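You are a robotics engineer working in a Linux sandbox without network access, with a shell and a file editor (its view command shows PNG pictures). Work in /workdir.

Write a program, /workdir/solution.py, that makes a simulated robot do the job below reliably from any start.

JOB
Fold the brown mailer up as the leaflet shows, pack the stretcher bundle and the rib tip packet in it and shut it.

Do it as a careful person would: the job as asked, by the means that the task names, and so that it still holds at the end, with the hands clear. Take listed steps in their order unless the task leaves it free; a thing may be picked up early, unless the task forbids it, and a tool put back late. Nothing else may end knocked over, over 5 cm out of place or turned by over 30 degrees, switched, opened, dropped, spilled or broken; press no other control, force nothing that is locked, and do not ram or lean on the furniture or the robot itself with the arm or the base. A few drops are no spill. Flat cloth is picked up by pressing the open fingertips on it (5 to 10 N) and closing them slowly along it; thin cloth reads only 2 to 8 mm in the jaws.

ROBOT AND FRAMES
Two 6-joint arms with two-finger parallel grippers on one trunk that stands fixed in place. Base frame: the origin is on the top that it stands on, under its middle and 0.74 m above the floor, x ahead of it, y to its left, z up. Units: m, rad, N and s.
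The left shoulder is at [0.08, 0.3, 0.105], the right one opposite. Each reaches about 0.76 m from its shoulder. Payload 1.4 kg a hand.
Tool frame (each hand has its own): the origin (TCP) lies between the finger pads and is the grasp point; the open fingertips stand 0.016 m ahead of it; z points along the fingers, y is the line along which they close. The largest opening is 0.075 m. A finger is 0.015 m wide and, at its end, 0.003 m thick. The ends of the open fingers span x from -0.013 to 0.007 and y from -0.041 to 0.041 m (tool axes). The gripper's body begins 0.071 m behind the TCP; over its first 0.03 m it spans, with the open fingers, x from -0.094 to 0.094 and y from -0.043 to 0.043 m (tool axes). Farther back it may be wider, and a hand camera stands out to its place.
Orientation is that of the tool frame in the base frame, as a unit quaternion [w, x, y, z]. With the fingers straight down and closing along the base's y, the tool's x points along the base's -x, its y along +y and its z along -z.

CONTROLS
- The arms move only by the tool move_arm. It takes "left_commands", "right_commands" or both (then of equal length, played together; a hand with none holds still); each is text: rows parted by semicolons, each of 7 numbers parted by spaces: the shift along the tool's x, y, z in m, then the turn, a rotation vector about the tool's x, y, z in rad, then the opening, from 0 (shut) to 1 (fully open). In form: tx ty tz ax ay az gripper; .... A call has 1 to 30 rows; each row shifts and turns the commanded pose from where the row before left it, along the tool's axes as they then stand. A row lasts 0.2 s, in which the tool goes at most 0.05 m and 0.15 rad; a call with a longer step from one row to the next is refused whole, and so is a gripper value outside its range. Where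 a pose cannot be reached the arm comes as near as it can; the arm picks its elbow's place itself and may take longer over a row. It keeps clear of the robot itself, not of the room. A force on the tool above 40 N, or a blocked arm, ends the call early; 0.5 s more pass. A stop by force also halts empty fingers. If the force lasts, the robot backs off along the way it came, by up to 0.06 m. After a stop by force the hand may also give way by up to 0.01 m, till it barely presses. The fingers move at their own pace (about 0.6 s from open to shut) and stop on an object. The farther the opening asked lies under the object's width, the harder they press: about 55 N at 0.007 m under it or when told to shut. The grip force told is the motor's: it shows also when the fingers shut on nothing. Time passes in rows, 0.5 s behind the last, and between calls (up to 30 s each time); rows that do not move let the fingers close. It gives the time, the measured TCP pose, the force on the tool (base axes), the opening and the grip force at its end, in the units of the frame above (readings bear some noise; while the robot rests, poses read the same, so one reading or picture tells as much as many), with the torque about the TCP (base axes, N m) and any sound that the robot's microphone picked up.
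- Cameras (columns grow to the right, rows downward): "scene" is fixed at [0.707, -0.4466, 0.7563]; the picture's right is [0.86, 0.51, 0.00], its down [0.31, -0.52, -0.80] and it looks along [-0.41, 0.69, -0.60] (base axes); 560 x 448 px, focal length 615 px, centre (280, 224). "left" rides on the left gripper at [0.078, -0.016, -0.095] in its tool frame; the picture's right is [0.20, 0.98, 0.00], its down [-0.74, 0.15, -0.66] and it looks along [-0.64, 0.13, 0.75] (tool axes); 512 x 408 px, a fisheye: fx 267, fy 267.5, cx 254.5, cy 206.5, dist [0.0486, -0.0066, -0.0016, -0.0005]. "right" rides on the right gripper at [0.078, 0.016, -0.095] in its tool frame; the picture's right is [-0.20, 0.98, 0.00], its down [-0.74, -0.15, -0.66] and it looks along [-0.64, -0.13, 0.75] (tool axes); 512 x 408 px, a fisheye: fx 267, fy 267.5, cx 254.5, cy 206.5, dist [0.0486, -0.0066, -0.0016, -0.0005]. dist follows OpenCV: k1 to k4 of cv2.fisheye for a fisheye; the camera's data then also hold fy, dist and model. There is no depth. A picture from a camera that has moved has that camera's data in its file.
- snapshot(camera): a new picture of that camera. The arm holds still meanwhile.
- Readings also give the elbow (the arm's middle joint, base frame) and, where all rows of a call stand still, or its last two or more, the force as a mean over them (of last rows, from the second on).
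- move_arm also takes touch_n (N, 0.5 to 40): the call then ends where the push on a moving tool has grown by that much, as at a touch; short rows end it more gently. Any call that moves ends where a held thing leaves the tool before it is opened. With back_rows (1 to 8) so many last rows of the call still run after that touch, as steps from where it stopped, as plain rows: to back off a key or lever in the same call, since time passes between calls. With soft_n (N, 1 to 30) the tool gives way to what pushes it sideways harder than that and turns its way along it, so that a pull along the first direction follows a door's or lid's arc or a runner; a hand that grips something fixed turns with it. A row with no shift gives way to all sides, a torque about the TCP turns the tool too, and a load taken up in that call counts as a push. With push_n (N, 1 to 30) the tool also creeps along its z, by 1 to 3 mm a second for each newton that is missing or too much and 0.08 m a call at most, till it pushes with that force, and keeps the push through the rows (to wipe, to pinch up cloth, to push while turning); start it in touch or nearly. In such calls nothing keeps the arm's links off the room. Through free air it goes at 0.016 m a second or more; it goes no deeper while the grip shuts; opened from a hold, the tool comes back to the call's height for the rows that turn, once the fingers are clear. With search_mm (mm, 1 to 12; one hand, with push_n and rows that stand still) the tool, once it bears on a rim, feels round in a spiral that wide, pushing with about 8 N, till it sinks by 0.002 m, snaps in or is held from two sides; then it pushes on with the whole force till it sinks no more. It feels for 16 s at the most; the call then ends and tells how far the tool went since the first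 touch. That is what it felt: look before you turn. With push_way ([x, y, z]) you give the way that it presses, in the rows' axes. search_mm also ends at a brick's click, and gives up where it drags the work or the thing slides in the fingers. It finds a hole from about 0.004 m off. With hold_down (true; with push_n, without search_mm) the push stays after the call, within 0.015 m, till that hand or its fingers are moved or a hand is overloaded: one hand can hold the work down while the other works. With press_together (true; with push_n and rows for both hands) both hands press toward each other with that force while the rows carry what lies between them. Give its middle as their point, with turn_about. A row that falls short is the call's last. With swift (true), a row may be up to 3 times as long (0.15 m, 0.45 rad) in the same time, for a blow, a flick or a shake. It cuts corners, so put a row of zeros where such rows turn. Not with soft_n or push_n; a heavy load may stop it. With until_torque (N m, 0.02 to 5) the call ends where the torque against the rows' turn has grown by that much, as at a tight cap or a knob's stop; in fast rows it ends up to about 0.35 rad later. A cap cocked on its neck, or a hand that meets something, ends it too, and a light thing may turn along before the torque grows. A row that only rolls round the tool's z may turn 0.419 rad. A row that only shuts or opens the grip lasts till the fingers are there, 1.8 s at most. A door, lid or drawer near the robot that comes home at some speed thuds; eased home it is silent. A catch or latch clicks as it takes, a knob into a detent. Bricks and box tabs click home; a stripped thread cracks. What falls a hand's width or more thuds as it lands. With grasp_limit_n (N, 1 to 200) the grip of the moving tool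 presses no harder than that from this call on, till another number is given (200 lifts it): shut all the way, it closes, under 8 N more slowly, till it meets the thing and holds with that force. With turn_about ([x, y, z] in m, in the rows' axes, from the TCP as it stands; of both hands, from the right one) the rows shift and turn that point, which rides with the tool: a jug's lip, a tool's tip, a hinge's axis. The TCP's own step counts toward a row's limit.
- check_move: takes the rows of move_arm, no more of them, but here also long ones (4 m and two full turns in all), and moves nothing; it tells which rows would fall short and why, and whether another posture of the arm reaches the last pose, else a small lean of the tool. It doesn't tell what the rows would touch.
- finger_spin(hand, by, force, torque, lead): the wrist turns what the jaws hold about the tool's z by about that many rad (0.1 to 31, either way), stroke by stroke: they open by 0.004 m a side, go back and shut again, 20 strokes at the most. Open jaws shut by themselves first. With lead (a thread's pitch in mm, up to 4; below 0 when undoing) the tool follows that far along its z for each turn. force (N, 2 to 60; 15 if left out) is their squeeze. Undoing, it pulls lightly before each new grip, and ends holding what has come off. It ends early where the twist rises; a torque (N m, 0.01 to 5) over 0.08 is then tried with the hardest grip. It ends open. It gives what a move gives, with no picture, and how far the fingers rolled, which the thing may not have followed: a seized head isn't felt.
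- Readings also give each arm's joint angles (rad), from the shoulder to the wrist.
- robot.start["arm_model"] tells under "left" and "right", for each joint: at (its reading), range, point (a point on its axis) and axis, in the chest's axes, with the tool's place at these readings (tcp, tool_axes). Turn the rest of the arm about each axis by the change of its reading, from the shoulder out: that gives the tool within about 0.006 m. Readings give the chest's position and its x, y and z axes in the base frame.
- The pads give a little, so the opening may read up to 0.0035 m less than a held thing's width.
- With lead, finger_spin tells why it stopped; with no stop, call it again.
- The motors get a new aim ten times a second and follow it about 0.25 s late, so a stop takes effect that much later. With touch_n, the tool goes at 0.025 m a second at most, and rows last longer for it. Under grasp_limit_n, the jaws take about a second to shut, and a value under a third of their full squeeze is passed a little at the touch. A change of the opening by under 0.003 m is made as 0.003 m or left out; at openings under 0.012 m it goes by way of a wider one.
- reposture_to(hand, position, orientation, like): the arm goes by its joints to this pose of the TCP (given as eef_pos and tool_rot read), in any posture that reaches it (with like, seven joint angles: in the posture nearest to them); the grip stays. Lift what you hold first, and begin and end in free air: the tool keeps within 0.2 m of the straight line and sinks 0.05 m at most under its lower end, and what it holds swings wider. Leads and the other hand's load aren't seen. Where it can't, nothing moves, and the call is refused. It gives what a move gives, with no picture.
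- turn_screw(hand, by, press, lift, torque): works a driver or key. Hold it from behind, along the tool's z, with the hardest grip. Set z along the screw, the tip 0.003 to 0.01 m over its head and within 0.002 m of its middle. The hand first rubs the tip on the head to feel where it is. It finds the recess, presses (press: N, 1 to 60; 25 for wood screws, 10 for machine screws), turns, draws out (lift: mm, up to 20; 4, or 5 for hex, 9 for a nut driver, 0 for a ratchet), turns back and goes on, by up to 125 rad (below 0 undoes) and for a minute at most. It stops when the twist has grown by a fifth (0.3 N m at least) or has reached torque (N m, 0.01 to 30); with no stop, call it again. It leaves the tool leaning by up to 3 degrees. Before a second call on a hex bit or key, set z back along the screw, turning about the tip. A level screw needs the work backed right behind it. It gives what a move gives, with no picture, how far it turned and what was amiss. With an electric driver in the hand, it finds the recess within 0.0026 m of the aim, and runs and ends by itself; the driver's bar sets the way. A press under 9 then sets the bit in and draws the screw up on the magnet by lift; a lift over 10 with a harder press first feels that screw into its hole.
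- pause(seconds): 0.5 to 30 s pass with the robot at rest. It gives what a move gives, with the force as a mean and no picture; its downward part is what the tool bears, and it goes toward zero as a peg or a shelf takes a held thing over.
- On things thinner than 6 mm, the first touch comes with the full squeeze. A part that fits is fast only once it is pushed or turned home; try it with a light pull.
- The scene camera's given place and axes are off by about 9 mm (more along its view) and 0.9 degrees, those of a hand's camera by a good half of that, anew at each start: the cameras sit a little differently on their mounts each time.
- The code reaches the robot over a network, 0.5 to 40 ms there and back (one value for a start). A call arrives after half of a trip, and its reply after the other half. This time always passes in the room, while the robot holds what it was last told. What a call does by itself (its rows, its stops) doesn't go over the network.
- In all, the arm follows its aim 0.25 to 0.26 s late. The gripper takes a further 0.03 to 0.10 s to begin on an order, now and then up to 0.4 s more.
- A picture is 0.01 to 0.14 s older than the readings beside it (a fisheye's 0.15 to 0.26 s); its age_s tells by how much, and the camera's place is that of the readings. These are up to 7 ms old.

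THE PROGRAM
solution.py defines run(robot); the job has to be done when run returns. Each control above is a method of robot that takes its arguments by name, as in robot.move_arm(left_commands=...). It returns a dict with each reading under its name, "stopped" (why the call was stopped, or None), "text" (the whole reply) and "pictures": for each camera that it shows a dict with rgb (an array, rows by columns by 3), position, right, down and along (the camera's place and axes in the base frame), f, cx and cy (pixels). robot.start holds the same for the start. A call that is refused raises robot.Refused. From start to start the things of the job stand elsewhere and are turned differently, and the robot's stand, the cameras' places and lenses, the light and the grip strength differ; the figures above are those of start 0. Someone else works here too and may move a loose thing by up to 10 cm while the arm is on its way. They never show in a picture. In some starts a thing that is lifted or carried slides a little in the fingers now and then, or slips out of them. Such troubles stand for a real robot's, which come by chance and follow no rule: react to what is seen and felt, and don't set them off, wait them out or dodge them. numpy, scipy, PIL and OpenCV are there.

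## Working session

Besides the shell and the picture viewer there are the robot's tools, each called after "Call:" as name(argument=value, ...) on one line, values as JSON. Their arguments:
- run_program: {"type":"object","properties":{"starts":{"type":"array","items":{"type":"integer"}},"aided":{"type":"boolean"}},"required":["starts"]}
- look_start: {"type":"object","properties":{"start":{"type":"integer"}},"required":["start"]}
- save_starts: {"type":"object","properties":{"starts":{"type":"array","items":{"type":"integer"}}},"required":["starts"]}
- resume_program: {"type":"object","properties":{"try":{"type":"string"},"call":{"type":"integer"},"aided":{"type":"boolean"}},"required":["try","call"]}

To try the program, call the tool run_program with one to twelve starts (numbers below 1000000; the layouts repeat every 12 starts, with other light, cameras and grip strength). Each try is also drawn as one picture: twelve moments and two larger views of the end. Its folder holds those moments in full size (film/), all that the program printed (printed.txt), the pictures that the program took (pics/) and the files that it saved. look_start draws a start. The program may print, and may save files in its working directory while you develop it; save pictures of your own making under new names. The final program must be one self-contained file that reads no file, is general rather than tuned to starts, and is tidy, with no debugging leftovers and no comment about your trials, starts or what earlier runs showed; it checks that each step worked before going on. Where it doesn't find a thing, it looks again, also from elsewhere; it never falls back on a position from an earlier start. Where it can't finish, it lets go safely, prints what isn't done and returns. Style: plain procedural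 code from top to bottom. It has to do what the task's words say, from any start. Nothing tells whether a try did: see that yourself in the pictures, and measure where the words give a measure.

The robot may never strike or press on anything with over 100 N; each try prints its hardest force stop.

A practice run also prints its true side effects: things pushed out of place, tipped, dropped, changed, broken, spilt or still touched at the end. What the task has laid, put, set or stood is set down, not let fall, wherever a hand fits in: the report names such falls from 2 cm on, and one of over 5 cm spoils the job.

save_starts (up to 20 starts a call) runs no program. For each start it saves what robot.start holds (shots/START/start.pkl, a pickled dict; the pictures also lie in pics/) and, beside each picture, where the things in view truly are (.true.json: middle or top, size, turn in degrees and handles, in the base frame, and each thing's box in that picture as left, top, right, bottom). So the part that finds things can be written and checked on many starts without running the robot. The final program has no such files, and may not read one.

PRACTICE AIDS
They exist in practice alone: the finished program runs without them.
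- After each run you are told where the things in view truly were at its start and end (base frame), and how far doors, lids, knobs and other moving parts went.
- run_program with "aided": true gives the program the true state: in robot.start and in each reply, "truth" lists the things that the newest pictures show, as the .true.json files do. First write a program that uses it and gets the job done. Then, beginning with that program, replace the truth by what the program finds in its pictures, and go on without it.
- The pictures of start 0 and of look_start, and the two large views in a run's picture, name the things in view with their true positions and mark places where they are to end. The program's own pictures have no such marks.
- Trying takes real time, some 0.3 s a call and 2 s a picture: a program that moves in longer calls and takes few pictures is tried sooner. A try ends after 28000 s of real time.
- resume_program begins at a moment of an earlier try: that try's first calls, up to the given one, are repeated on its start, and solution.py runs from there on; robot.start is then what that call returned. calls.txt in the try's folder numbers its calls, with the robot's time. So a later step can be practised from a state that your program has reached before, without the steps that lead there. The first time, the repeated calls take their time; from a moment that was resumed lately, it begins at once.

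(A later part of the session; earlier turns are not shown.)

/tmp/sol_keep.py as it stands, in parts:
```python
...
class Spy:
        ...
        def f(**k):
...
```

```bash
cd /workdir && ls runs/111_start272/pics | tail -60; tail -130 runs/111_start272/calls.txt | tr '\n' ';'; cat src/30_see.py
```

```text
370_right.json
370_right.png
376_scene.json
376_scene.png
378_scene.json
378_scene.png
382_scene.json
382_scene.png
385_right.json
385_right.png
394_scene.json
394_scene.png
401_scene.json
401_scene.png
413_scene.json
413_scene.png
414_scene.json
414_scene.png
417_scene.json
417_scene.png
419_right.json
419_right.png
420_scene.json
420_scene.png
424_scene.json
424_scene.png
431_scene.json
431_scene.png
438_scene.json
438_scene.png
445_scene.json
445_scene.png
450_scene.json
450_scene.png
452_right.json
452_right.png
453_scene.json
453_scene.png
457_scene.json
457_scene.png
464_scene.json
464_scene.png
471_scene.json
471_scene.png
478_scene.json
478_scene.png
483_scene.json
483_scene.png
485_right.json
485_right.png
486_scene.json
486_scene.png
490_scene.json
490_scene.png
497_scene.json
497_scene.png
504_scene.json
504_scene.png
511_scene.json
511_scene.png
350 823.5 s move_arm;351 824.6 s move_arm;352 826.0 s move_arm;353 827.3 s move_arm;354 828.7 s move_arm;355 830.0 s move_arm;356 831.4 s move_arm;357 832.7 s move_arm;358 832.7 s snapshot;359 835.5 s move_arm;360 836.9 s move_arm;361 838.2 s move_arm;362 839.3 s move_arm;363 840.3 s move_arm;364 841.0 s move_arm;365 841.0 s snapshot;366 843.9 s move_arm;367 845.6 s move_arm;368 847.4 s move_arm;369 849.1 s move_arm;370 850.4 s move_arm;371 851.1 s move_arm;372 851.9 s move_arm;373 852.6 s move_arm;374 856.0 s move_arm;375 863.3 s move_arm;376 864.0 s move_arm;377 864.0 s snapshot;378 865.8 s snapshot;379 868.7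 s reposture_to;380 869.5 s reposture_to;381 869.5 s snapshot;382 878.1 s move_arm;383 878.1 s snapshot;384 879.3 s snapshot;385 886.0 s move_arm;386 887.1 s move_arm;387 888.5 s move_arm;388 888.5 s snapshot;389 891.3 s move_arm;390 892.6 s move_arm;391 893.9 s move_arm;392 895.1 s move_arm;393 896.1 s move_arm;394 896.9 s move_arm;395 896.9 s snapshot;396 901.7 s move_arm;397 903.1 s move_arm;398 904.4 s move_arm;399 905.5 s move_arm;400 906.5 s move_arm;401 907.2 s move_arm;402 907.2 s snapshot;403 911.9 s move_arm;404 913.2 s move_arm;405 914.6 s move_arm;406 915.7 s move_arm;407 916.6 s move_arm;408 917.4 s move_arm;409 917.4 s snapshot;410 921.9 s move_arm;411 928.3 s move_arm;412 929.1 s reposture_to;413 929.8 s reposture_to;414 929.8 s snapshot;415 938.2 s move_arm;416 938.2 s snapshot;417 939.4 s snapshot;418 945.6 s move_arm;419 946.7 s move_arm;420 948.0 s move_arm;421 948.1 s snapshot;422 951.0 s move_arm;423 952.3 s move_arm;424 953.6 s move_arm;425 954.8 s move_arm;426 955.7 s move_arm;427 956.5 s move_arm;428 956.5 s snapshot;429 961.3 s move_arm;430 962.6 s move_arm;431 964.0 s move_arm;432 965.1 s move_arm;433 966.1 s move_arm;434 966.8 s move_arm;435 966.8 s snapshot;436 971.8 s move_arm;437 973.1 s move_arm;438 974.4 s move_arm;439 975.6 s move_arm;440 976.5 s move_arm;441 977.2 s move_arm;442 977.3 s snapshot;443 981.7 s move_arm;444 988.2 s move_arm;445 989.0 s reposture_to;446 989.7 s reposture_to;447 989.7 s snapshot;448 997.9 s move_arm;449 997.9 s snapshot;450 999.2 s snapshot;451 1005.3 s move_arm;452 1006.4 s move_arm;453 1007.8 s move_arm;454 1007.8 s snapshot;455 1010.5 s move_arm;456 1012.0 s move_arm;457 1013.3 s move_arm;458 1014.5 s move_arm;459 1015.4 s move_arm;460 1016.1 s move_arm;461 1016.2 s snapshot;462 1021.1 s move_arm;463 1022.4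 s move_arm;464 1023.8 s move_arm;465 1024.9 s move_arm;466 1025.8 s move_arm;467 1026.6 s move_arm;468 1026.6 s snapshot;469 1030.9 s move_arm;470 1032.3 s move_arm;471 1033.6 s move_arm;472 1034.8 s move_arm;473 1035.8 s move_arm;474 1036.5 s move_arm;475 1036.5 s snapshot;476 1041.0 s move_arm;477 1047.6 s move_arm;478 1048.3 s reposture_to;479 1049.0 s reposture_to;# ---------------------------------------------------------------- seeing

def project(view, points):
    """Pixel places of points in the base frame."""
    cam = view.camera
    x, y, z = np.moveaxis((points - view.p) @ view.R, -1, 0)
    if 'dist' not in cam:
        z = np.maximum(z, 1e-3)
        return np.stack([cam['cx'] + cam['f'] * x / z, cam['cy'] + cam['f'] * y / z], -1)
    r = np.hypot(x, y) + 1e-12
    angle = np.arctan2(r, z)
    bent = angle * np.polyval([*cam['dist'][::-1], 1], np.minimum(angle, 1.45) ** 2) + 10 * (angle > 1.45)
    return np.stack([cam['cx'] + cam['f'] * bent * x / r, cam['cy'] + cam['fy'] * bent * y / r], -1)


def sample(image, pixels):
    if not pixels.size:
        return np.zeros(pixels.shape[:2] + image.shape[2:])
    pixels = pixels.astype(np.float32)
    return cv2.remap(image, pixels[..., 0], pixels[..., 1], cv2.INTER_LINEAR, borderValue=0)


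def find_gains(name, camera):
    """The gains that take a camera's tint away, judged by its own grey gripper or else by the whole room."""
    pixels = (camera['rgb'][330:400, 170:340] if name in SIDE else camera['rgb']).reshape(-1, 3) + 1.0
    return np.float32(V(1.05, 1, 0.91) / np.median(pixels / pixels[:, 1:2], 0))


def view_of(camera, pose=None, gains=1):
    """A picture with its camera's place; without a pose, the one that the robot tells."""
    p, R = pose or (np.array(camera['position']), np.column_stack([camera['right'], camera['down'], camera['along']]))
    arms = np.vstack([fine_balls(h, read_joints(h) + G.offset[h], width(h) / 0.075) for h in SIDE])
    rgb = gains * cv2.GaussianBlur(camera['rgb'].astype(np.float32), (0, 0), 0.7)
    return SimpleNamespace(camera=camera, p=p, R=R, rgb=rgb, glare=243 * gains,
                           wood=G.wood * ('dist' not in camera),
                           arms=arms[np.linalg.norm(arms[:, :3] - p, axis=1) > arms[:, 3] + 0.02])


def look(name):
    camera = G.robot.snapshot(camera=name)['pictures'][name]
    if name == 'scene':
        return view_of(camera, G.scene, G.gains[name])
    (p, R), (shift, turn) = tool(name), G.mount[name]
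    return view_of(camera, (p + R @ shift, R @ turn), G.gains[name])


def redness(rgb):
    """Above zero for card, below for the green table."""
    return (rgb[..., 0] - rgb[..., 1]) / (rgb.sum(-1) + 30)


def tan(rgb, glare):
    """About 0.2 for card, 0 for anything grey and -0.15 for the table."""
    r, g, b = np.moveaxis(rgb, -1, 0)
    r = np.where(r > glare[0], np.maximum(r, 2 * g - b), r)     # in bright light the red is cut off first
    return (2 * r - g - b) / (r + g + b + 30)


def unhidden(view, points):
    """Which points no arm covers."""
    rays, middles = unit(points - view.p), view.arms[:, :3] - view.p
    along = np.clip(rays @ middles.T, 0, np.linalg.norm(points - view.p, axis=1)[:, None] - 0.01)
    return (np.linalg.norm(along[..., None] * rays[:, None] - middles, axis=-1) > view.arms[:, 3]).all(1)


def from_above(view, height=0.0, cell=0.0025):
    """The picture redrawn as a map of a level plane, and each of its cells' places."""
    x, y = np.meshgrid(np.arange(-0.2, 0.65, cell), np.arange(-0.8, 0.85, cell), indexing='ij')
    points = np.stack([x, y, np.full_like(x, height)], -1)
    return sample(view.rgb, project(view, points)), points


FINGER_RIM = np.array([(7, 15, -33), (7, 6.6, -14), (7, 3.7, 1), (7, 2.4, 9), (6, 1.9, 14.5), (5, 1.2, 15.9),
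                       (4, 0.3, 15.6), (-4, 0, 15.3), (-9.5, 0, 11), (-13, 0, 6.8), (-21, 0, -3), (-30, 0, -15.5)]) / 1000


def find_mount(h, camera):
    """Where a hand's camera sits in its tool frame, from the outline of the open fingers."""
    view = view_of(camera)
    p, R = read_pose(h)
    p0, R0 = view.p, view.R = R.T @ (view.p - p), R.T @ view.R
    light = view.rgb.max(2) + 15
    points, ahead, sides = [], [], []
    for s in (-1, 1):
        rim = FINGER_RIM * [1, s, 1] + [0, s * width(h) / 2, 0]
        for a, b in zip(rim[:-1], rim[1:]):
            n = int(np.clip(np.linalg.norm(b - a) / 0.003, 2, 5))
            points += [a + (b - a) * (i + 0.5) / n for i in range(n)]
            ahead += [1e-4 * unit(b - a)] * n
            sides += [[s]] * n
    points = np.array(points)
    out = unit(project(view, points + ahead) - project(view, points))[:, ::-1] * [-1, 1] * sides
    grid = np.arange(-0.012, 0.0121, 0.001)
    shifts = np.stack(np.meshgrid(grid, grid, 1.5 * grid[::3]), -1).reshape(-1, 3) @ R0.T
    pixels = project(view, points - shifts[:, None])
    contrast = np.log((sample(light, pixels + 2 * out) + 1) / (sample(light, pixels - 2 * out) + 1))
    change = np.r_[shifts[np.clip(contrast, -0.1, 0.35).mean(1).argmax()], ZERO]

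    def seen(change):
        view.p, view.R = p0 + change[:3], turned(change[3:]) @ R0
        return project(view, points)

    for span in (4, 3, 2, 2):
        pixels, steps = seen(change), np.arange(-span - 1, span + 1.01, 0.25)
        profile = sample(light, pixels[:, None] + steps[:, None] * out[:, None])
        rise = profile[:, 8:] - profile[:, :-8]
        edge, clear = pixels + steps[4:-4][rise.argmax(1), None] * out, rise.max(1) > 8
        change = least_squares(lambda c: np.r_[softened(((seen(c) - edge) * out).sum(1)[clear], 0.7),
                                               c[:3] / 0.005, c[3:] / 0.003], change, x_scale=0.001).x
    seen(change)
    return view.p, view.R


def softened(errors, scale):
    """Errors whose squares grow only slowly beyond `scale`."""
    return np.sign(errors) * scale * np.sqrt(np.log1p((errors / scale) ** 2))


def find_table_edge(view, y):
    """How far ahead the table's green top ends at a place along its edge, which may run a little askew."""
    rgb, points = from_above(view)
    green = points[cv2.erode(np.uint8((redness(rgb) < -0.04) & (rgb[..., 1] > rgb[..., 2])), np.ones((3, 3))) > 0]
    if len(green) < 1000:
        raise Failed('the table is not in view')
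    ends = [green[:, 0] + slope * (y - green[:, 1]) for slope in np.linspace(-0.07, 0.07, 29)]
    ends = [(np.sum(x > np.sort(x)[-30] - 0.006), np.sort(x)[-30]) for x in ends]
    return max(ends)[1] + 0.0025


def search_blank(view, headings=range(0, 360, 3), near=None):
    """The flat blank's pose, to a few mm, and how well it fits (1 at best)."""
    cell = 0.005
    rgb, points = from_above(view, cell=cell)
    score = np.select([tan(rgb, view.glare) > 0.09, redness(rgb) < -0.03], [1, -1])
    score = cv2.copyMakeBorder(np.float32(score), 64, 64, 64, 64, cv2.BORDER_CONSTANT)
    best = (-2, None)
    for heading in headings:
        shape = np.zeros((129, 129), np.uint8)
        for panel in PANELS.values():
            corners = (panel.outline @ Rz(rad(heading))[:2, :2].T / cell + 64)[:, ::-1]
            cv2.fillPoly(shape, [np.round(corners * 16).astype(np.int32)], 1, shift=4)
        pattern = 2.0 * shape - cv2.dilate(shape, np.ones((11, 11), np.uint8))
        fits = cv2.matchTemplate(score, pattern.astype(np.float32), cv2.TM_CCORR) / np.abs(pattern).sum()
        if near is not None:
            fits[np.linalg.norm(points - near, axis=-1) > 0.08] = -1
        if fits.max() > best[0]:
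            best = fits.max(), (points[np.unravel_index(fits.argmax(), fits.shape)], Rz(rad(heading)))
    return best[1], best[0]


def rim_in_room(poses, index):
    p, R = (np.array(column)[RIM_PANEL[index]] for column in zip(*poses.values()))
    return np.einsum('nij,nj->ni', R, RIM_POINT[index]) + p, np.einsum('nij,nj->ni', R, RIM_OUT[index]), R[:, :, 2]


def trace_outline(view, poses, span):
    """Where the mailer's outline shows, within `span` pixels of where it is expected.

    Gives the rim points' numbers, their steps to the card's corner, the pixels found and the ways outward."""
    points, out, normal = rim_in_room(poses, slice(None))
    away = unit(np.cross(np.cross(normal, out), points - view.p))
    away *= np.sign((away * out).sum(1))[:, None]
    corner = np.sign((away * normal).sum(1))[:, None] * normal * CARD / 2
    points = points + corner
    free = unhidden(view, points)
    for gap in (0.001, 0.005):
        free &= first_hit(poses, view.p, unit(points + gap * away - view.p))[0] < 0
    index = np.nonzero(free)[0]
    points, away = points[index], away[index]
    pixels = project(view, points)
    along = unit(project(view, points + 0.001 * np.cross(away, unit(points - view.p))) - pixels)
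    across = along[:, ::-1] * [-1, 1]
    across *= np.sign(((project(view, points + 0.001 * away) - pixels) * across).sum(1))[:, None]
    steps = np.arange(-span - 3, span + 3.01, 0.5)
    profile, wood = (sample(image, pixels[:, None] + steps[:, None] * across[:, None]) for image in (view.rgb, view.wood))
    colour, light, shown = tan(profile, view.glare), np.log(profile + 10), profile.sum(-1) > 25
    card = np.median(colour[shown[:, 0], 0]) - 0.1 if shown[:, 0].any() else 1
    drop = np.linalg.norm(light[:, 4:-8] - light[:, 8:-4], axis=-1) * shown[:, 12:]
    drop *= (colour[:, :-12] > card) & (colour[:, 12:] < card - 0.03) & (wood[:, :-12] < 0.5)
    peak = drop.argmax(1)
    good = (drop.max(1) > 0.15) & (peak > 0) & (peak < drop.shape[1] - 1)
    a, b, c = (drop[good, peak[good] + k] for k in (-1, 0, 1))
    offset = steps[6:-6][peak[good]] + 0.5 * np.clip(0.5 * (a - c) / (a - 2 * b + c - 1e-9), -0.5, 0.5)
    return index[good], corner[index[good]], pixels[good] + offset[:, None] * across[good], across[good]


def hangs_on(name, hinge):
    return name is not None and (name == hinge or hangs_on(PANELS[name].parent, hinge))


ON_TABLE = V(0.03, 0.03, 0.001, 0.004, 0.004, 0.2)      # how far a pose may be off: m and rad
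NEAR = V(0.005, 0.005, 0.001, 0.004, 0.004, 0.03)
HELD = V(0.004, 0.004, 0.003, 0.015, 0.015, 0.025)
ANYWHERE = V(0.02, 0.02, 0.02, 0.08, 0.08, 0.08)
JOINT_PLAY = rad(V(0.4, 0.4, 0.4, 0.8, 0.8, 1.5))


def fit_mailer(view, box, folds, doubt=ON_TABLE, loose={}, spans=(16, 10, 6, 4, 3), h=None):
    """Refine the mailer's pose, and the folds named in `loose` (with their doubt in degrees), on its outline.

    With the hand that took the picture, its joints' offsets are refined too."""
    prior = np.diag(9 / np.r_[doubt, JOINT_PLAY, rad(list(loose.values()))] ** 2)
    swings = np.array([[hangs_on(name, hinge) for hinge in loose] for name in PANELS], float)
    change, pivots, axes = np.zeros(len(prior)), np.zeros((6, 3)), np.zeros((6, 3))

    def state():
        return ((box[0] + change[:3], turned(change[3:6]) @ box[1]),
                {**folds, **{name: folds.get(name, 0) + deg(a) for name, a in zip(loose, change[12:])}})

    for span in spans:
        index, corner, edge, across = trace_outline(view, panel_poses(*state()), span)
        for _ in range(3 * (len(index) > 10)):
            poses = panel_poses(*state())
            if h:
                pivots, axes, p, R = links(h, read_joints(h) + G.offset[h] + change[6:12])
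                view.p, view.R = p + R @ G.mount[h][0], R @ G.mount[h][1]
            points = rim_in_room(poses, index)[0] + corner
            pixels = project(view, points)
            slope = np.column_stack([((project(view, points + 1e-5 * e) - pixels) * across).sum(1) / 1e-5 for e in np.eye(3)])
            columns = [slope, np.cross(points - poses['bottom'][0], slope)]
            columns += [np.cross(slope, points - pivot) @ axis for pivot, axis in zip(pivots, axes)]
            for k, name in enumerate(loose):
                p, R = poses[name]
                columns.append(np.cross(points - p - R @ PANELS[name].point, slope) @ R @ PANELS[name].axis * swings[RIM_PANEL[index], k])
            slopes, errors = np.column_stack(columns), ((pixels - edge) * across).sum(1)
            weighed = slopes.T / (1 + (errors / max(0.7, span / 4)) ** 2)
            change -= np.linalg.solve(weighed @ slopes + prior, weighed @ errors + prior @ change)
    if len(index) <= 10:
        return SimpleNamespace(box=box, folds=folds, support=0, traced=1)
    box, folds = state()
    return SimpleNamespace(box=box, folds=folds, support=int((np.abs(errors) < 1.2).sum()), traced=len(errors),
                           offset=change[6:12], spread=np.linalg.inv(weighed @ slopes + prior))


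def outline_of(folds):
    return rim_in_room(panel_poses((ZERO, np.eye(3)), folds), slice(None))[0]


def silhouette(view, box, outline):
    shape = np.zeros(view.rgb.shape[:2], np.uint8)
    pixels = np.int32(np.clip(np.round(project(view, box[0] + outline @ box[1].T)), -3000, 3000))
    for k in range(len(PANELS)):
        cv2.fillPoly(shape, [pixels[RIM_PANEL == k]], 1)
    return shape > 0


def find_wood(view):
    """Where the table's rim, or anything else of the card's colour, shows in a picture: edges there mislead."""
    mailer = cv2.dilate(np.uint8(silhouette(view, G.box, outline_of(G.folds))), np.ones((5, 5)))
    wood = np.float32((tan(view.rgb, view.glare) > 0.09) & (mailer == 0))
    rim = np.array([(find_table_edge(view, y), y, z) for y, z in ((-0.3, -0.015), (0.3, -0.015), (0.3, -0.04), (-0.3, -0.04))])
    return cv2.fillPoly(wood, [np.int32(np.round(project(view, rim)))], 1)


def card_in(view):
    """For each pixel 1 if it has the card's colour, -1 if not, and 0 where glare, an arm or the board may hide it."""
    clear, others = np.uint8((view.rgb < view.glare)[..., :2].any(-1)), np.vstack([view.arms, G.board * [1, 1, 1, 1.5]])
    for ball in others[(others[:, :3] - view.p) @ view.R[:, 2] > 0.02]:
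        size = 1.15 * view.camera['f'] * np.arcsin(ball[3] / np.linalg.norm(ball[:3] - view.p))
        cv2.circle(clear, np.int32(project(view, ball[:3])).tolist(), int(size + 2), 0, -1)
    colour = tan(view.rgb, view.glare)
    card = np.median(np.r_[colour[silhouette(view, G.box, outline_of(G.folds)) & (clear > 0) & (colour > 0.1)], 0.2])
    return np.clip((colour - card + 0.1) / 0.03, -1, 1) * clear


def search_pose(view, card):
    """The pose near the last known one in which the mailer's silhouette covers the most card."""
    outline, best = outline_of(G.folds), G.box
    for step, reach in ((0.03, 4), (0.012, 2), (0.005, 1)):
        shifts = step * np.arange(-reach, reach + 1)
        best = max(((best[0] + V(x, y, 0), Rz(5 * turn) @ best[1]) for x, y, turn in itertools.product(shifts, repeat=3)),
                   key=lambda box: card[silhouette(view, box, outline)].sum())
    return best


def rim_score(view, box, folds, hinge):
    """How many more points on the cut rim of what hangs on a hinge show as an edge than do not."""
    poses = panel_poses(box, folds)
    points, out, normal = rim_in_room(poses, RIM_CUT & np.array([hangs_on(name, hinge) for name in PANELS])[RIM_PANEL])
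    pixels, distance = project(view, points), np.linalg.norm(points - view.p, axis=1)
    across = unit(project(view, points + 0.001 * np.cross(normal, out)) - pixels)[:, ::-1] * [-1, 1]
    profile = sample(view.rgb, pixels[:, None] + np.arange(-2.5, 3)[:, None] * across[:, None])
    shown = unhidden(view, points) & (first_hit(poses, view.p, unit(points - view.p))[1] > distance - 0.006)
    contrast = np.ptp(np.log(profile[shown & (profile.sum(-1).min(1) > 25)] + 10), axis=1).max(-1)
    return np.clip((contrast - 0.15) / 0.05, -1, 1).sum()


def search_folds(view, card, box, folds, names):
    """The folds, with those named set to another angle where the silhouette and the edges call for it."""
    def worth(name, angle):
        tried = {**folds, name: angle}
        return (weight * card[silhouette(view, box, outline_of(tried))].sum() + rim_score(view, box, tried, name)
                - min(26, 0.8 * abs(angle - folds[name])))

    weight = 3e4 * (np.linalg.norm(box[0] - view.p) / view.camera['f']) ** 2
    for name in names:
        folds = {**folds, name: max((folds[name], *range(-15, 100, 4)), key=lambda angle: worth(name, angle))}
    return folds


def levelled(box):
    return box[0] * [1, 1, 0], Rz(rad(heading_of(box[1])))


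def locate(camera, names, tilted):
    """The best fit of the mailer to a new picture, with the named folds open to doubt; None if it is no good."""
    h, view = camera if camera in SIDE else None, look(camera)
    card, place = card_in(view), (view.p, view.R)
    doubt = HELD if tilted else NEAR if h else ON_TABLE
    loose = {name: 8 if name in names else 3 if tilted or G.folds[name] > 5 else 0.7 for name in list(PANELS)[1:]}
    if 'lid' in names:      # the side walls then hold the back wall, whose tilt would else pass for the lid's
        loose['back'] = 0.3

    def fit(box, folds):
        view.p, view.R = place
        found = fit_mailer(view, box, folds, doubt, loose, (30, 22, 15, 10, 6, 4, 3)[2 * (not h):], h)
        within = card[silhouette(view, found.box, outline_of(found.folds))]
        found.missing = (within < -0.5).sum() / (1 + np.count_nonzero(within))
        found.good = found.support > max(30, found.traced / 2) and found.missing < 0.25
        view.p, view.R = place
        return found

    def best():
        return max(tries, key=lambda f: f.support * (1 - f.missing) * (1 + f.good) * (1 + favour * (f is tries[0])))

    tries = [fit(G.box, G.folds)]
    # From close by, little of the outline shows, and later fits may drift along it.
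    favour = 0.5 if h and gap_between(G.box, tries[0].box)[0] < 0.006 else 0.1
    if not tilted:
        tries += [fit(tries[0].box, tries[0].folds), fit(search_pose(view, card), G.folds)]
    found = best()
    if names and not h:
        tries += [fit(f.box, search_folds(view, card, f.box, f.folds, names)) for f in tries[1:]]
        found = fit(best().box, search_folds(view, card, best().box, best().folds, names))
        found = found if found.good else best()
    D.tries = tries  # dbg
    if found.good:
        G.box = found.box if tilted else levelled(found.box)
        G.folds.update({name: found.folds[name] for name in names})
        return found


def observe(*names, tilted=False):
    """Bring the mailer's pose and some folds up to date, if the scene camera sees enough of it."""
    return locate('scene', names, tilted)


def expect(folds):
    """Check that some folds have come to rest near the given angles."""
    G.folds.update(folds)
    observe(*folds)
    for name, angle in folds.items():
        if G.folds[name] < angle - 25:
            raise Failed('the fold of the %s has not held' % name)


def sight(h, *names, tilted=False):
    """Look with a hand that hovers near the mailer, and set right both its own place and the mailer's.

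    What it sees far from where it is expected, the scene camera has to decide."""
    box, folds = G.box, dict(G.folds)
    found = locate(h, names, tilted)
    shift, turn = gap_between(box, G.box)
    if found and shift < 0.025 and turn < 9:
        return set_offset(h, G.offset[h] + found.offset)
    seen, G.box, G.folds = G.box, box, folds
    if not observe(tilted=tilted):
        G.box = seen
    elif gap_between(box, G.box)[0] < 0.03:
        return
    raise Failed('the mailer is not where it should be')
```

```bash
cd /workdir && python3 - <<'E'
import cv2,numpy as np,glob
def crop(f,s=1.0):
    im=cv2.imread(f); cv2.putText(im,f.split('/')[-1][:-4],(5,22),0,0.8,(0,255,255),2); return cv2.resize(im,(560,448))
fs=['runs/111_start267/pics/%s.png'%n for n in('333_scene','353_scene','359_scene','361_left','367_scene','372_left','376_scene','378_right','384_scene')]
ims=[crop(f) for f in fs]
cv2.imwrite('pics/m.png',np.vstack([np.hstack(ims[i:i+3]) for i in(0,3,6)]))
fs=['runs/111_start272/pics/%s.png'%n for n in('376_scene','378_scene','382_scene','385_right','394_scene','401_scene','413_scene','414_scene','511_scene')]
ims=[crop(f) for f in fs]
cv2.imwrite('pics/m2.png',np.vstack([np.hstack(ims[i:i+3]) for i in(0,3,6)]))
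E
cat runs/111_start267/printed.txt; ls runs/111_start267; cat runs/111_start267/pics/384_scene.json; sed -n 1,200p dev/N.py
```

```text
Trouble with the right wing: the fold of the right wing has not held.
Trouble with the right wing: the fold of the right wing has not held.
Trouble with the right wing: the fold of the right wing has not held.
Trouble with the right wing: the fold of the right wing has not held.
Stopped, since the fold of the right wing has not held. Not done: the right wing, the lid.
calls.txt
film
film.png
pics
printed.txt
solution.py
{"position": [0.5241, -0.6758, 1.1176], "right": [0.9346, 0.3558, 0.0], "down": [0.2459, -0.6459, -0.7227], "along": [-0.2571, 0.6754, -0.6911], "f": 615.4, "cx": 280.0, "cy": 224.0, "age_s": 0.118}import glob,json,pickle
for _f in sorted(glob.glob('/workdir/src/[1-8]*.py'))+['/workdir/dev/dbg.py']: exec(compile(open(_f).read(),_f,'exec'))
def load(run):
    L=pickle.load(open('/workdir/runs/%s/log.pkl'%run,'rb'))
    g={c:find_gains(c,dict(rgb=cv2.imread('/workdir/runs/%s/pics/000_%s.png'%(run,c))[...,::-1])) for c in ('scene','left','right')} if L['shots'] and 'gains' not in L['shots'][0]['state'] else None
    for s in L['shots']: s['gains']=g or s['state']['gains']
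    return L
G.goods={}; G.wood=np.zeros((1,1),np.float32)
def restore(s):
    G.__dict__.update(s['state']); G.aim={h:Aim(*a) for h,a in G.aim.items()}; D.truth=s['truth']; n=s['name']
    G.gains=s['gains']
    if n=='scene': return view_of(s['camera'],G.scene,G.gains[n])
    (p,R),(sh,t)=tool(n),G.mount[n]; return view_of(s['camera'],(p+R@sh,R@t),G.gains[n])
def overlay(view,box,folds,scale=1,col=(255,0,255),im=None):
    if im is None: im=cv2.resize(view.camera['rgb'],None,fx=scale,fy=scale,interpolation=cv2.INTER_CUBIC)
    for k,(p,R) in panel_poses(box,folds).items():
        o=PANELS[k].outline; pts=np.vstack([np.linspace(a,b,12) for a,b in zip(o,np.roll(o,-1,0))])
        uv=(project(view,np.column_stack([pts,np.full(len(pts),CARD/2)])@R.T+p)+0.5)*scale-0.5
        for a,b in zip(uv[:-1],uv[1:]):
            if max(np.abs(a).max(),np.abs(b).max())<700*scale: cv2.line(im,tuple((a*16).astype(int)),tuple((b*16).astype(int)),col,1,cv2.LINE_AA,4)
    return im
def sheet(ims,cols,path='/workdir/pics/m.png',size=None):
    H,W=size or ims[0].shape[:2]; ims=[cv2.resize(i,(W,H),interpolation=cv2.INTER_AREA) for i in ims]
    ims=ims+[ims[0]*0+255]*(-len(ims)%cols); cv2.imwrite(path,np.vstack([np.hstack(ims[i:i+cols]) for i in range(0,len(ims),cols)])[...,::-1])
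```

View /workdir/pics/m.png

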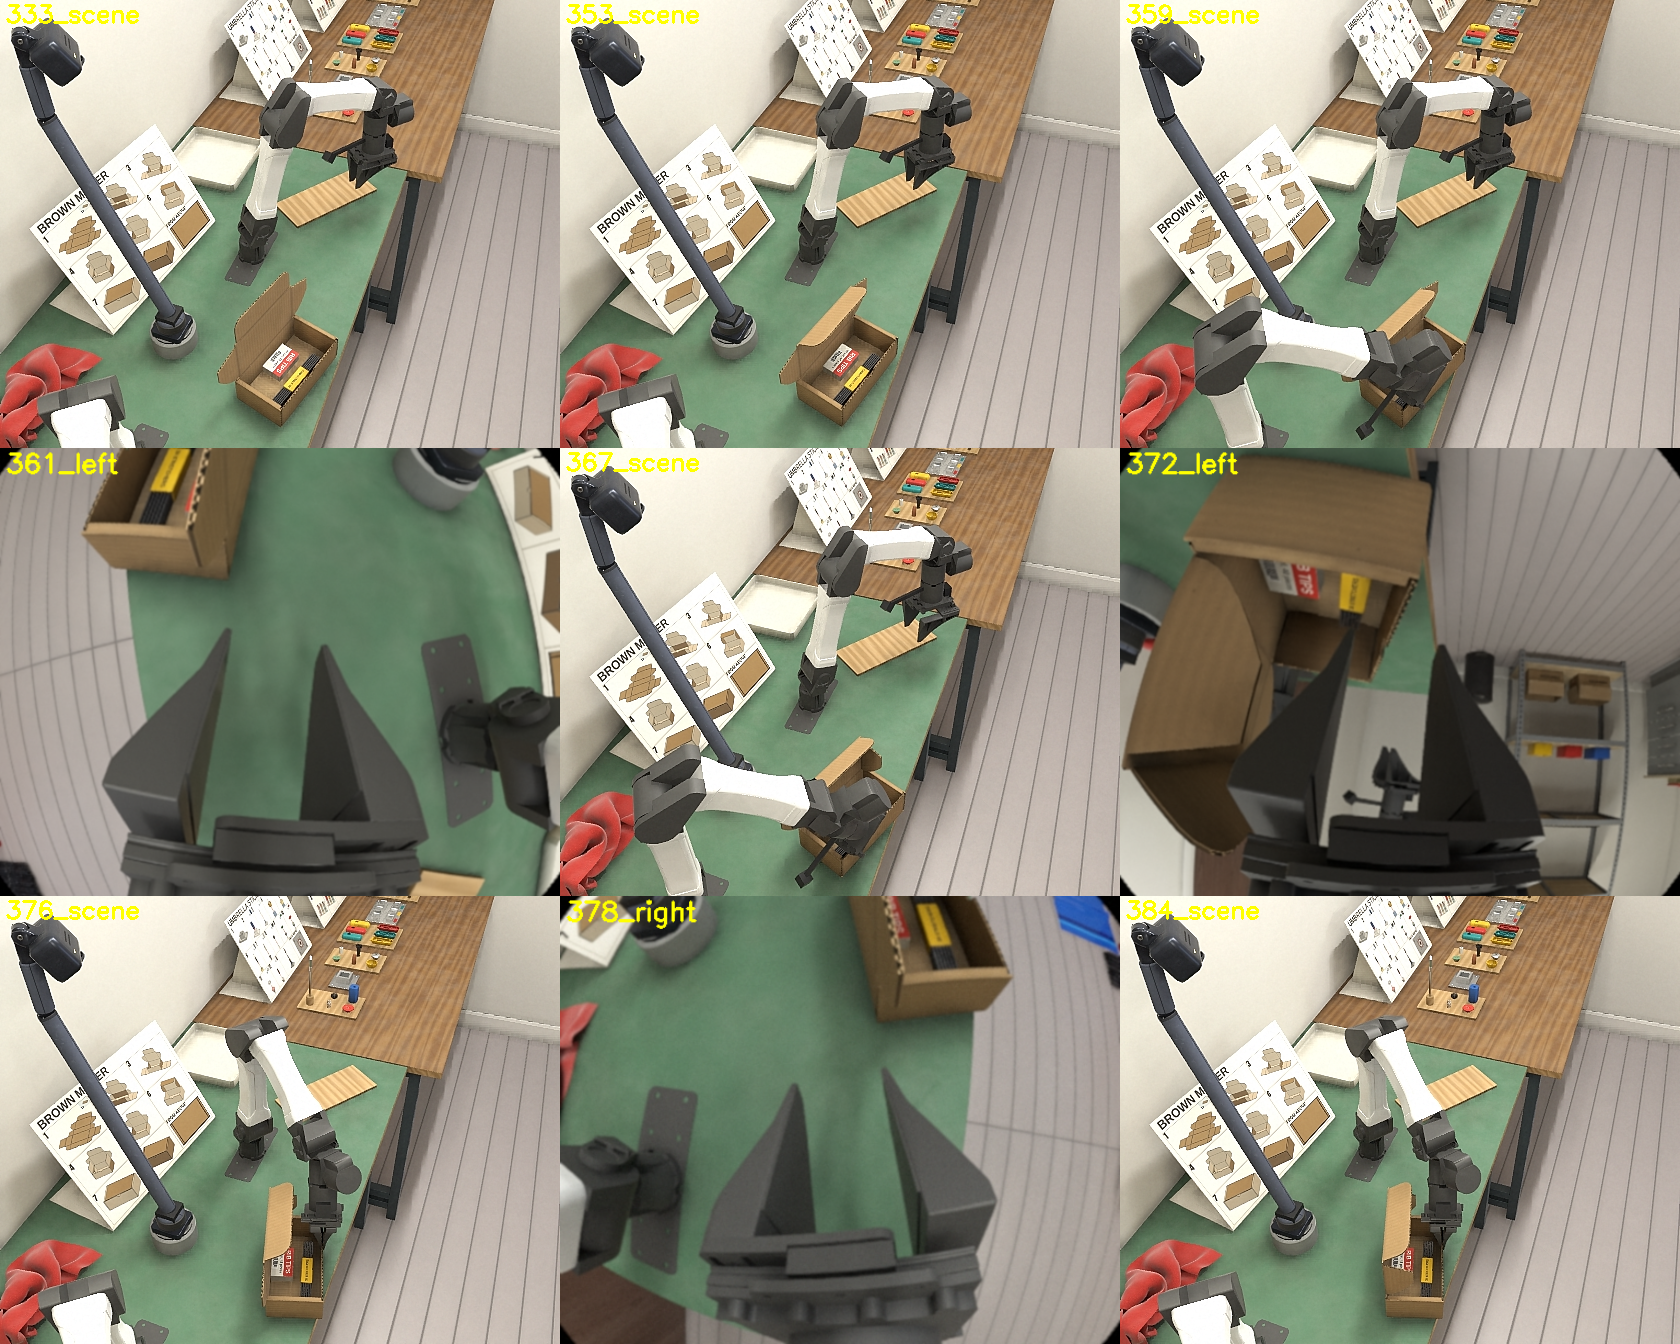

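View /workdir/pics/m2.png

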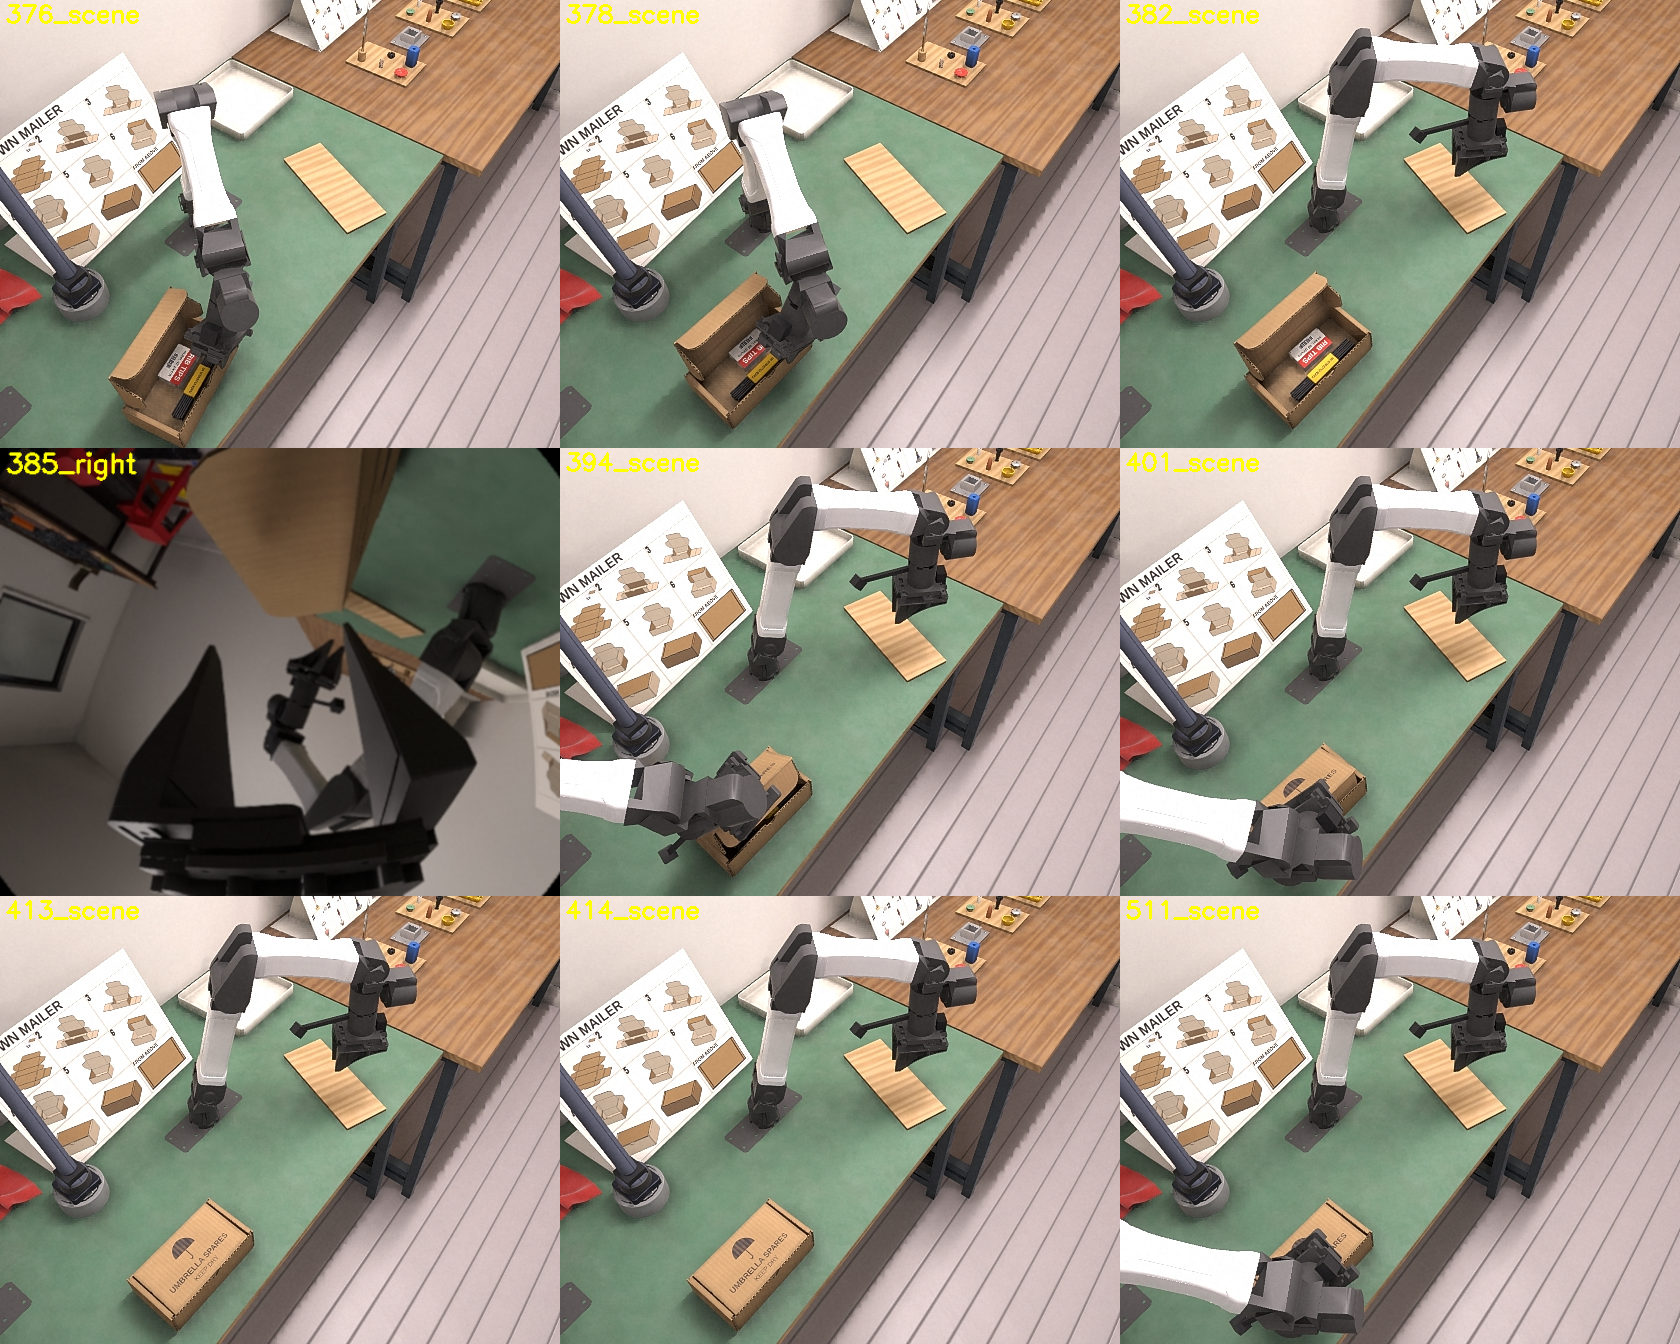

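```bash
cd /workdir && cat src/40_start.py | sed -n 1,175p; grep -h " flat box" runs/1[01]*_start*/log.txt runs/09*_start*/log.txt | sed -E 's/.*\|([^|]*)\| [lr] tip.* w([0-9.]+).*/\2 \1/' | awk '{print}' | grep -o "^[0-9.]* \|[LR]lw=[0-9-]*?*" | tr '\n' ' ' | fold -w 200 | head -40; grep -h "Trouble with the .* wing" runs/*/log.txt runs/*/printed.txt | sort | uniq -c
```

```text
# ---------------------------------------------------------------- getting ready

def gap_between(a, b):
    """How far apart two poses of the mailer are: m and degrees."""
    return np.linalg.norm(a[0] - b[0]), deg(np.linalg.norm(turn_of(a[1].T @ b[1])))


def best_parking(h, camera):
    """How far an arm has to swing out, so as not to hide the work from a camera."""
    points = np.stack(np.meshgrid(np.linspace(0.1, 0.4, 10), np.linspace(-0.3, 0.3, 20), (0, 0.1)), -1).reshape(-1, 3)

    def shown(angle):
        arm = fine_balls(h, ik(h, *out_of_the_way(h, angle)[:2]), 1.0)
        return unhidden(SimpleNamespace(p=np.array(camera['position']), arms=arm), points).mean() - angle / 4000

    return max(range(50, 101, 10), key=shown)


def wake(robot):
    G.robot, G.reply, G.heard = robot, robot.start, ''
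    G.scene, G.edge, G.box, G.folds, G.goods = None, 0.5, None, dict.fromkeys(PANELS, 0), {}
    G.holder, G.carried, G.board, G.wood = None, None, np.zeros((1, 4)), np.zeros((1, 1), np.float32)
    G.lid_shift = 0.0
    G.offset, G.calibrated = ({h: np.zeros(6) for h in SIDE} for _ in range(2))
    G.grip = {h: 1.0 for h in SIDE}
    G.command = {h: read_pose(h) for h in SIDE}
    G.aim = {h: Aim(*read_pose(h)) for h in SIDE}
    G.gains = {name: find_gains(name, camera) for name, camera in robot.start['pictures'].items()}
    G.mount = {h: find_mount(h, robot.start['pictures'][h]) for h in SIDE}
    G.parking = {h: best_parking(h, robot.start['pictures']['scene']) for h in SIDE}
    for h in SIDE:
        anchor(h, parked(h))


def in_sight(h, aim, points):
    """Which points a hand's camera would show from an aim, clear of its own gripper."""
    shift, turn = G.mount[h]
    view = SimpleNamespace(camera=G.robot.start['pictures'][h], p=aim.p + aim.R @ shift, R=aim.R @ turn)
    u, v = project(view, points).T
    return (np.abs(u - 256) < 235) & (v > 15) & (v < 300) & ((v < 200) | (np.abs(u - 256) < 70) | (np.abs(u - 256) > 160))


def survey_aims(h, box, count=6):
    """Poses from which a hand's camera sees much of the blank's outline, in postures as unlike as can be."""
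    points, out, _ = rim_in_room(panel_poses(box, {}), slice(None))
    beside = points + 0.005 * out
    outline = points[(first_hit(panel_poses(box, {}), box[0] + Z, unit(beside - box[0] - Z))[0] < 0)
                     & (beside[:, 0] < G.edge - 0.02)]
    random, found = np.random.default_rng(0), []
    for _ in range(2500):
        p = V(random.uniform(0.19, 0.38), box[0][1] + random.uniform(-0.2, 0.2), random.uniform(0.08, 0.14))
        aim = Aim(p, downward(random.uniform(0, 360), random.uniform(0, 35), random.uniform(0, 360)))
        q = ik(h, aim.p, aim.R)
        joints, axes, _, _ = links(h, q)
        if joints[4, 0] > 0.17 and abs(q[0]) < 1.15 and room(h, aim) > 0.035:
            effect = np.hstack([np.cross(axes, p - joints) / 0.0015, axes / 0.007])
            found.append((in_sight(h, aim, outline).sum(), aim, effect @ effect.T))
    found = sorted(found, key=lambda f: -f[0])[:max(count, len(found) // 4)]
    known, aims = np.eye(6), []
    while found and len(aims) < count:
        _, aim, gain = found.pop(int(np.argmax([np.linalg.slogdet(known + f[2])[1] - sum(
            1 / (0.1 + np.linalg.norm(turn_of(f[1].R.T @ a.R))) for a in aims) for f in found])))
        known = known + gain
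        aims.append(aim)
    return aims


def sighting(h, found):
    """A hand's joint readings, the mailer's pose in its tool frame, and the weights for that pose's errors."""
    (p, R), (c, B) = tool(h), found.box
    lever = np.eye(6)
    lever[:3, 3:] = np.cross(np.eye(3), c - p).T
    spread = 16 * found.spread[:6, :6] + lever @ np.diag([0.0015] * 3 + [0.008] * 3) ** 2 @ lever.T
    return h, read_joints(h), R.T @ (c - p), R.T @ B, np.linalg.inv(np.linalg.cholesky(spread))


def survey(box):
    """Look at the blank with both hands."""
    sightings = []
    for h in SIDE:
        for aim in survey_aims(h, box):
            swing(h, aim)
            G.reply = G.robot.pause(seconds=0.5)
            view = look(h)
            guess = search_blank(view, heading_of(box[1]) + np.arange(-9, 10, 3), box[0])[0]
            found = fit_mailer(view, guess, {}, ANYWHERE, spans=(30, 24, 16, 10, 6, 4, 3, 3))
            if found.support > max(60, 0.7 * found.traced):
                sightings.append(sighting(h, found))
        park(h)
    return sightings


def agree(sightings, box, doubt=0.02):
    """The blank's pose and the joints' offsets with which all sightings agree best."""
    def unpacked(x):
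        return (box[0] + V(x[0], x[1], 0), Rz(x[2]) @ box[1]), {'left': x[3:9], 'right': x[9:15]}

    def errors(x):
        (c, B), offset = unpacked(x)
        found = [x[:3] / doubt, x[3:] / 0.03]
        for h, q, point, axes, weights in sightings:
            p, R = fk(h, q + offset[h])
            found.append(softened(weights @ np.r_[p + R @ point - c, turn_of(R @ axes @ B.T)], 3))
        return np.concatenate(found)

    return unpacked(least_squares(errors, np.zeros(15), x_scale=0.01).x)


def find_blank():
    """A picture of the scene camera and the blank's pose in it. Where it does not show, the arms make way."""
    for angle in (None, 100, 30):
        for h in SIDE if angle else ():
            swing(h, out_of_the_way(h, angle))
        view = look('scene')
        for h in SIDE if angle else ():
            park(h)
        box, quality = search_blank(view)
        found = fit_mailer(view, box, {}, ANYWHERE, spans=(8, 6, 4, 3, 2))
        if quality > 0.35 and found.support > 60:
            return view, found.box
    raise Failed('the flat mailer is not in view')


def calibrate():
    """Find the joints' offsets, the blank's pose and the scene camera's."""
    for _ in range(4):
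        view, before = find_blank()
        G.edge = find_table_edge(view, 0)
        sightings = survey(levelled(before))
        view, after = find_blank()
        shift, turn = gap_between(before, after)
        if shift < 0.004 and turn < 1 and all(sum(s[0] == h for s in sightings) >= 3 for h in SIDE):
            break
    else:
        raise Failed('the hands could not see the blank lying still')
    G.box, G.calibrated = agree(sightings, levelled(before))
    for h in SIDE:
        set_offset(h, G.calibrated[h])
    turn = G.box[1] @ after[1].T
    G.scene = view.p, view.R = G.box[0] + turn @ (view.p - after[0]), turn @ view.R
    G.edge, G.wood = find_table_edge(view, G.box[0][1] / 2), find_wood(view)
    G.first = 'right' if G.box[0][1] > 0 else 'left'


6.9  Llw=172 7.9  Rlw=172 7.6  Rlw=172 7.4  Llw=172 7.5  Llw=172 7.8  Rlw=172 7.6  Llw=172 7.6  Rlw=172 7.1  Llw=172 8.7  Rlw=172 0.0  Llw=9 8.5  Llw=172 7.5  Rlw=172 7.3  Llw=172 7.6  Rlw=172 7.8  Rl
w=172 7.4  Llw=172 7.4  Rlw=172 7.3  Llw=172 7.1  Rlw=172 7.3  Rlw=172 7.3  Llw=172 7.8  Llw=172 7.8  Rlw=172 7.5  Llw=172 8.5  Rlw=172 7.7  Llw=172 8.3  Rlw=172 8.9  Rlw=172 7.2  Llw=172 7.5  Llw=172
 8.1  Rlw=172 8.8  Llw=172 7.7  Rlw=172 8.1  Llw=172 7.6  Rlw=172 7.4  Llw=172 7.0  Rlw=172 8.2  Llw=172 7.4  Rlw=172 7.4  Llw=172 7.2  Rlw=172 8.0  Llw=172 8.0  Rlw=172 8.0  Rlw=172 7.4  Llw=172 8.2 
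 Rlw=172 7.4  Rlw=172 7.8  Llw=172 7.3  Llw=172 8.7  Rlw=172 7.3  Llw=172 7.8  Rlw=172 7.1  Rlw=172 7.5  Llw=172 7.8  Rlw=172 7.4  Rlw=172 7.0  Llw=172 7.6  Llw=172 8.5  Rlw=172 7.0  Llw=172 8.6  Rlw=
172 7.3  Llw=172 7.2  Rlw=172 8.1  Llw=172 7.7  Rlw=172 7.4  Llw=172 7.7  Rlw=172 7.8  Llw=172 7.1  Rlw=172 7.9  Llw=172 8.0  Rlw=172 7.5  Llw=172 7.5  Rlw=172 7.9  Rlw=172 7.8  Llw=172 7.8  Llw=172 7
.6  Rlw=172 8.0  Llw=172 7.0  Rlw=172 7.7  Llw=172 7.3  Rlw=172 7.5  Rlw=172 8.3  Llw=172 7.2  Rlw=172 8.0  Llw=172 7.3  Rlw=172 7.2  Llw=172 8.3  Llw=172 7.5  Rlw=172 7.2  Rlw=172 7.2  Llw=172 7.6  R
lw=172 7.6  Llw=172 7.1  Llw=172 8.9  Rlw=172 7.6  Rlw=172 7.3  Llw=172 7.8  Llw=172 8.0  Rlw=172 8.5  Llw=172 7.1  Rlw=172 8.1  Llw=172 7.7  Rlw=172 7.6  Rlw=172 7.5  Llw=172 6.8  Llw=172 7.5  Rlw=17
2 7.6  Rlw=172 7.2  Llw=172 7.5  Rlw=172 8.4  Llw=172 8.5  Llw=172 7.5  Rlw=172 7.7  Rlw=172 7.7  Llw=172 7.5  Rlw=172 8.1  Llw=172       1 Trouble with the left wing: the fingers have missed the wing.
      7 Trouble with the right wing: the fold of the right wing has not held.
```

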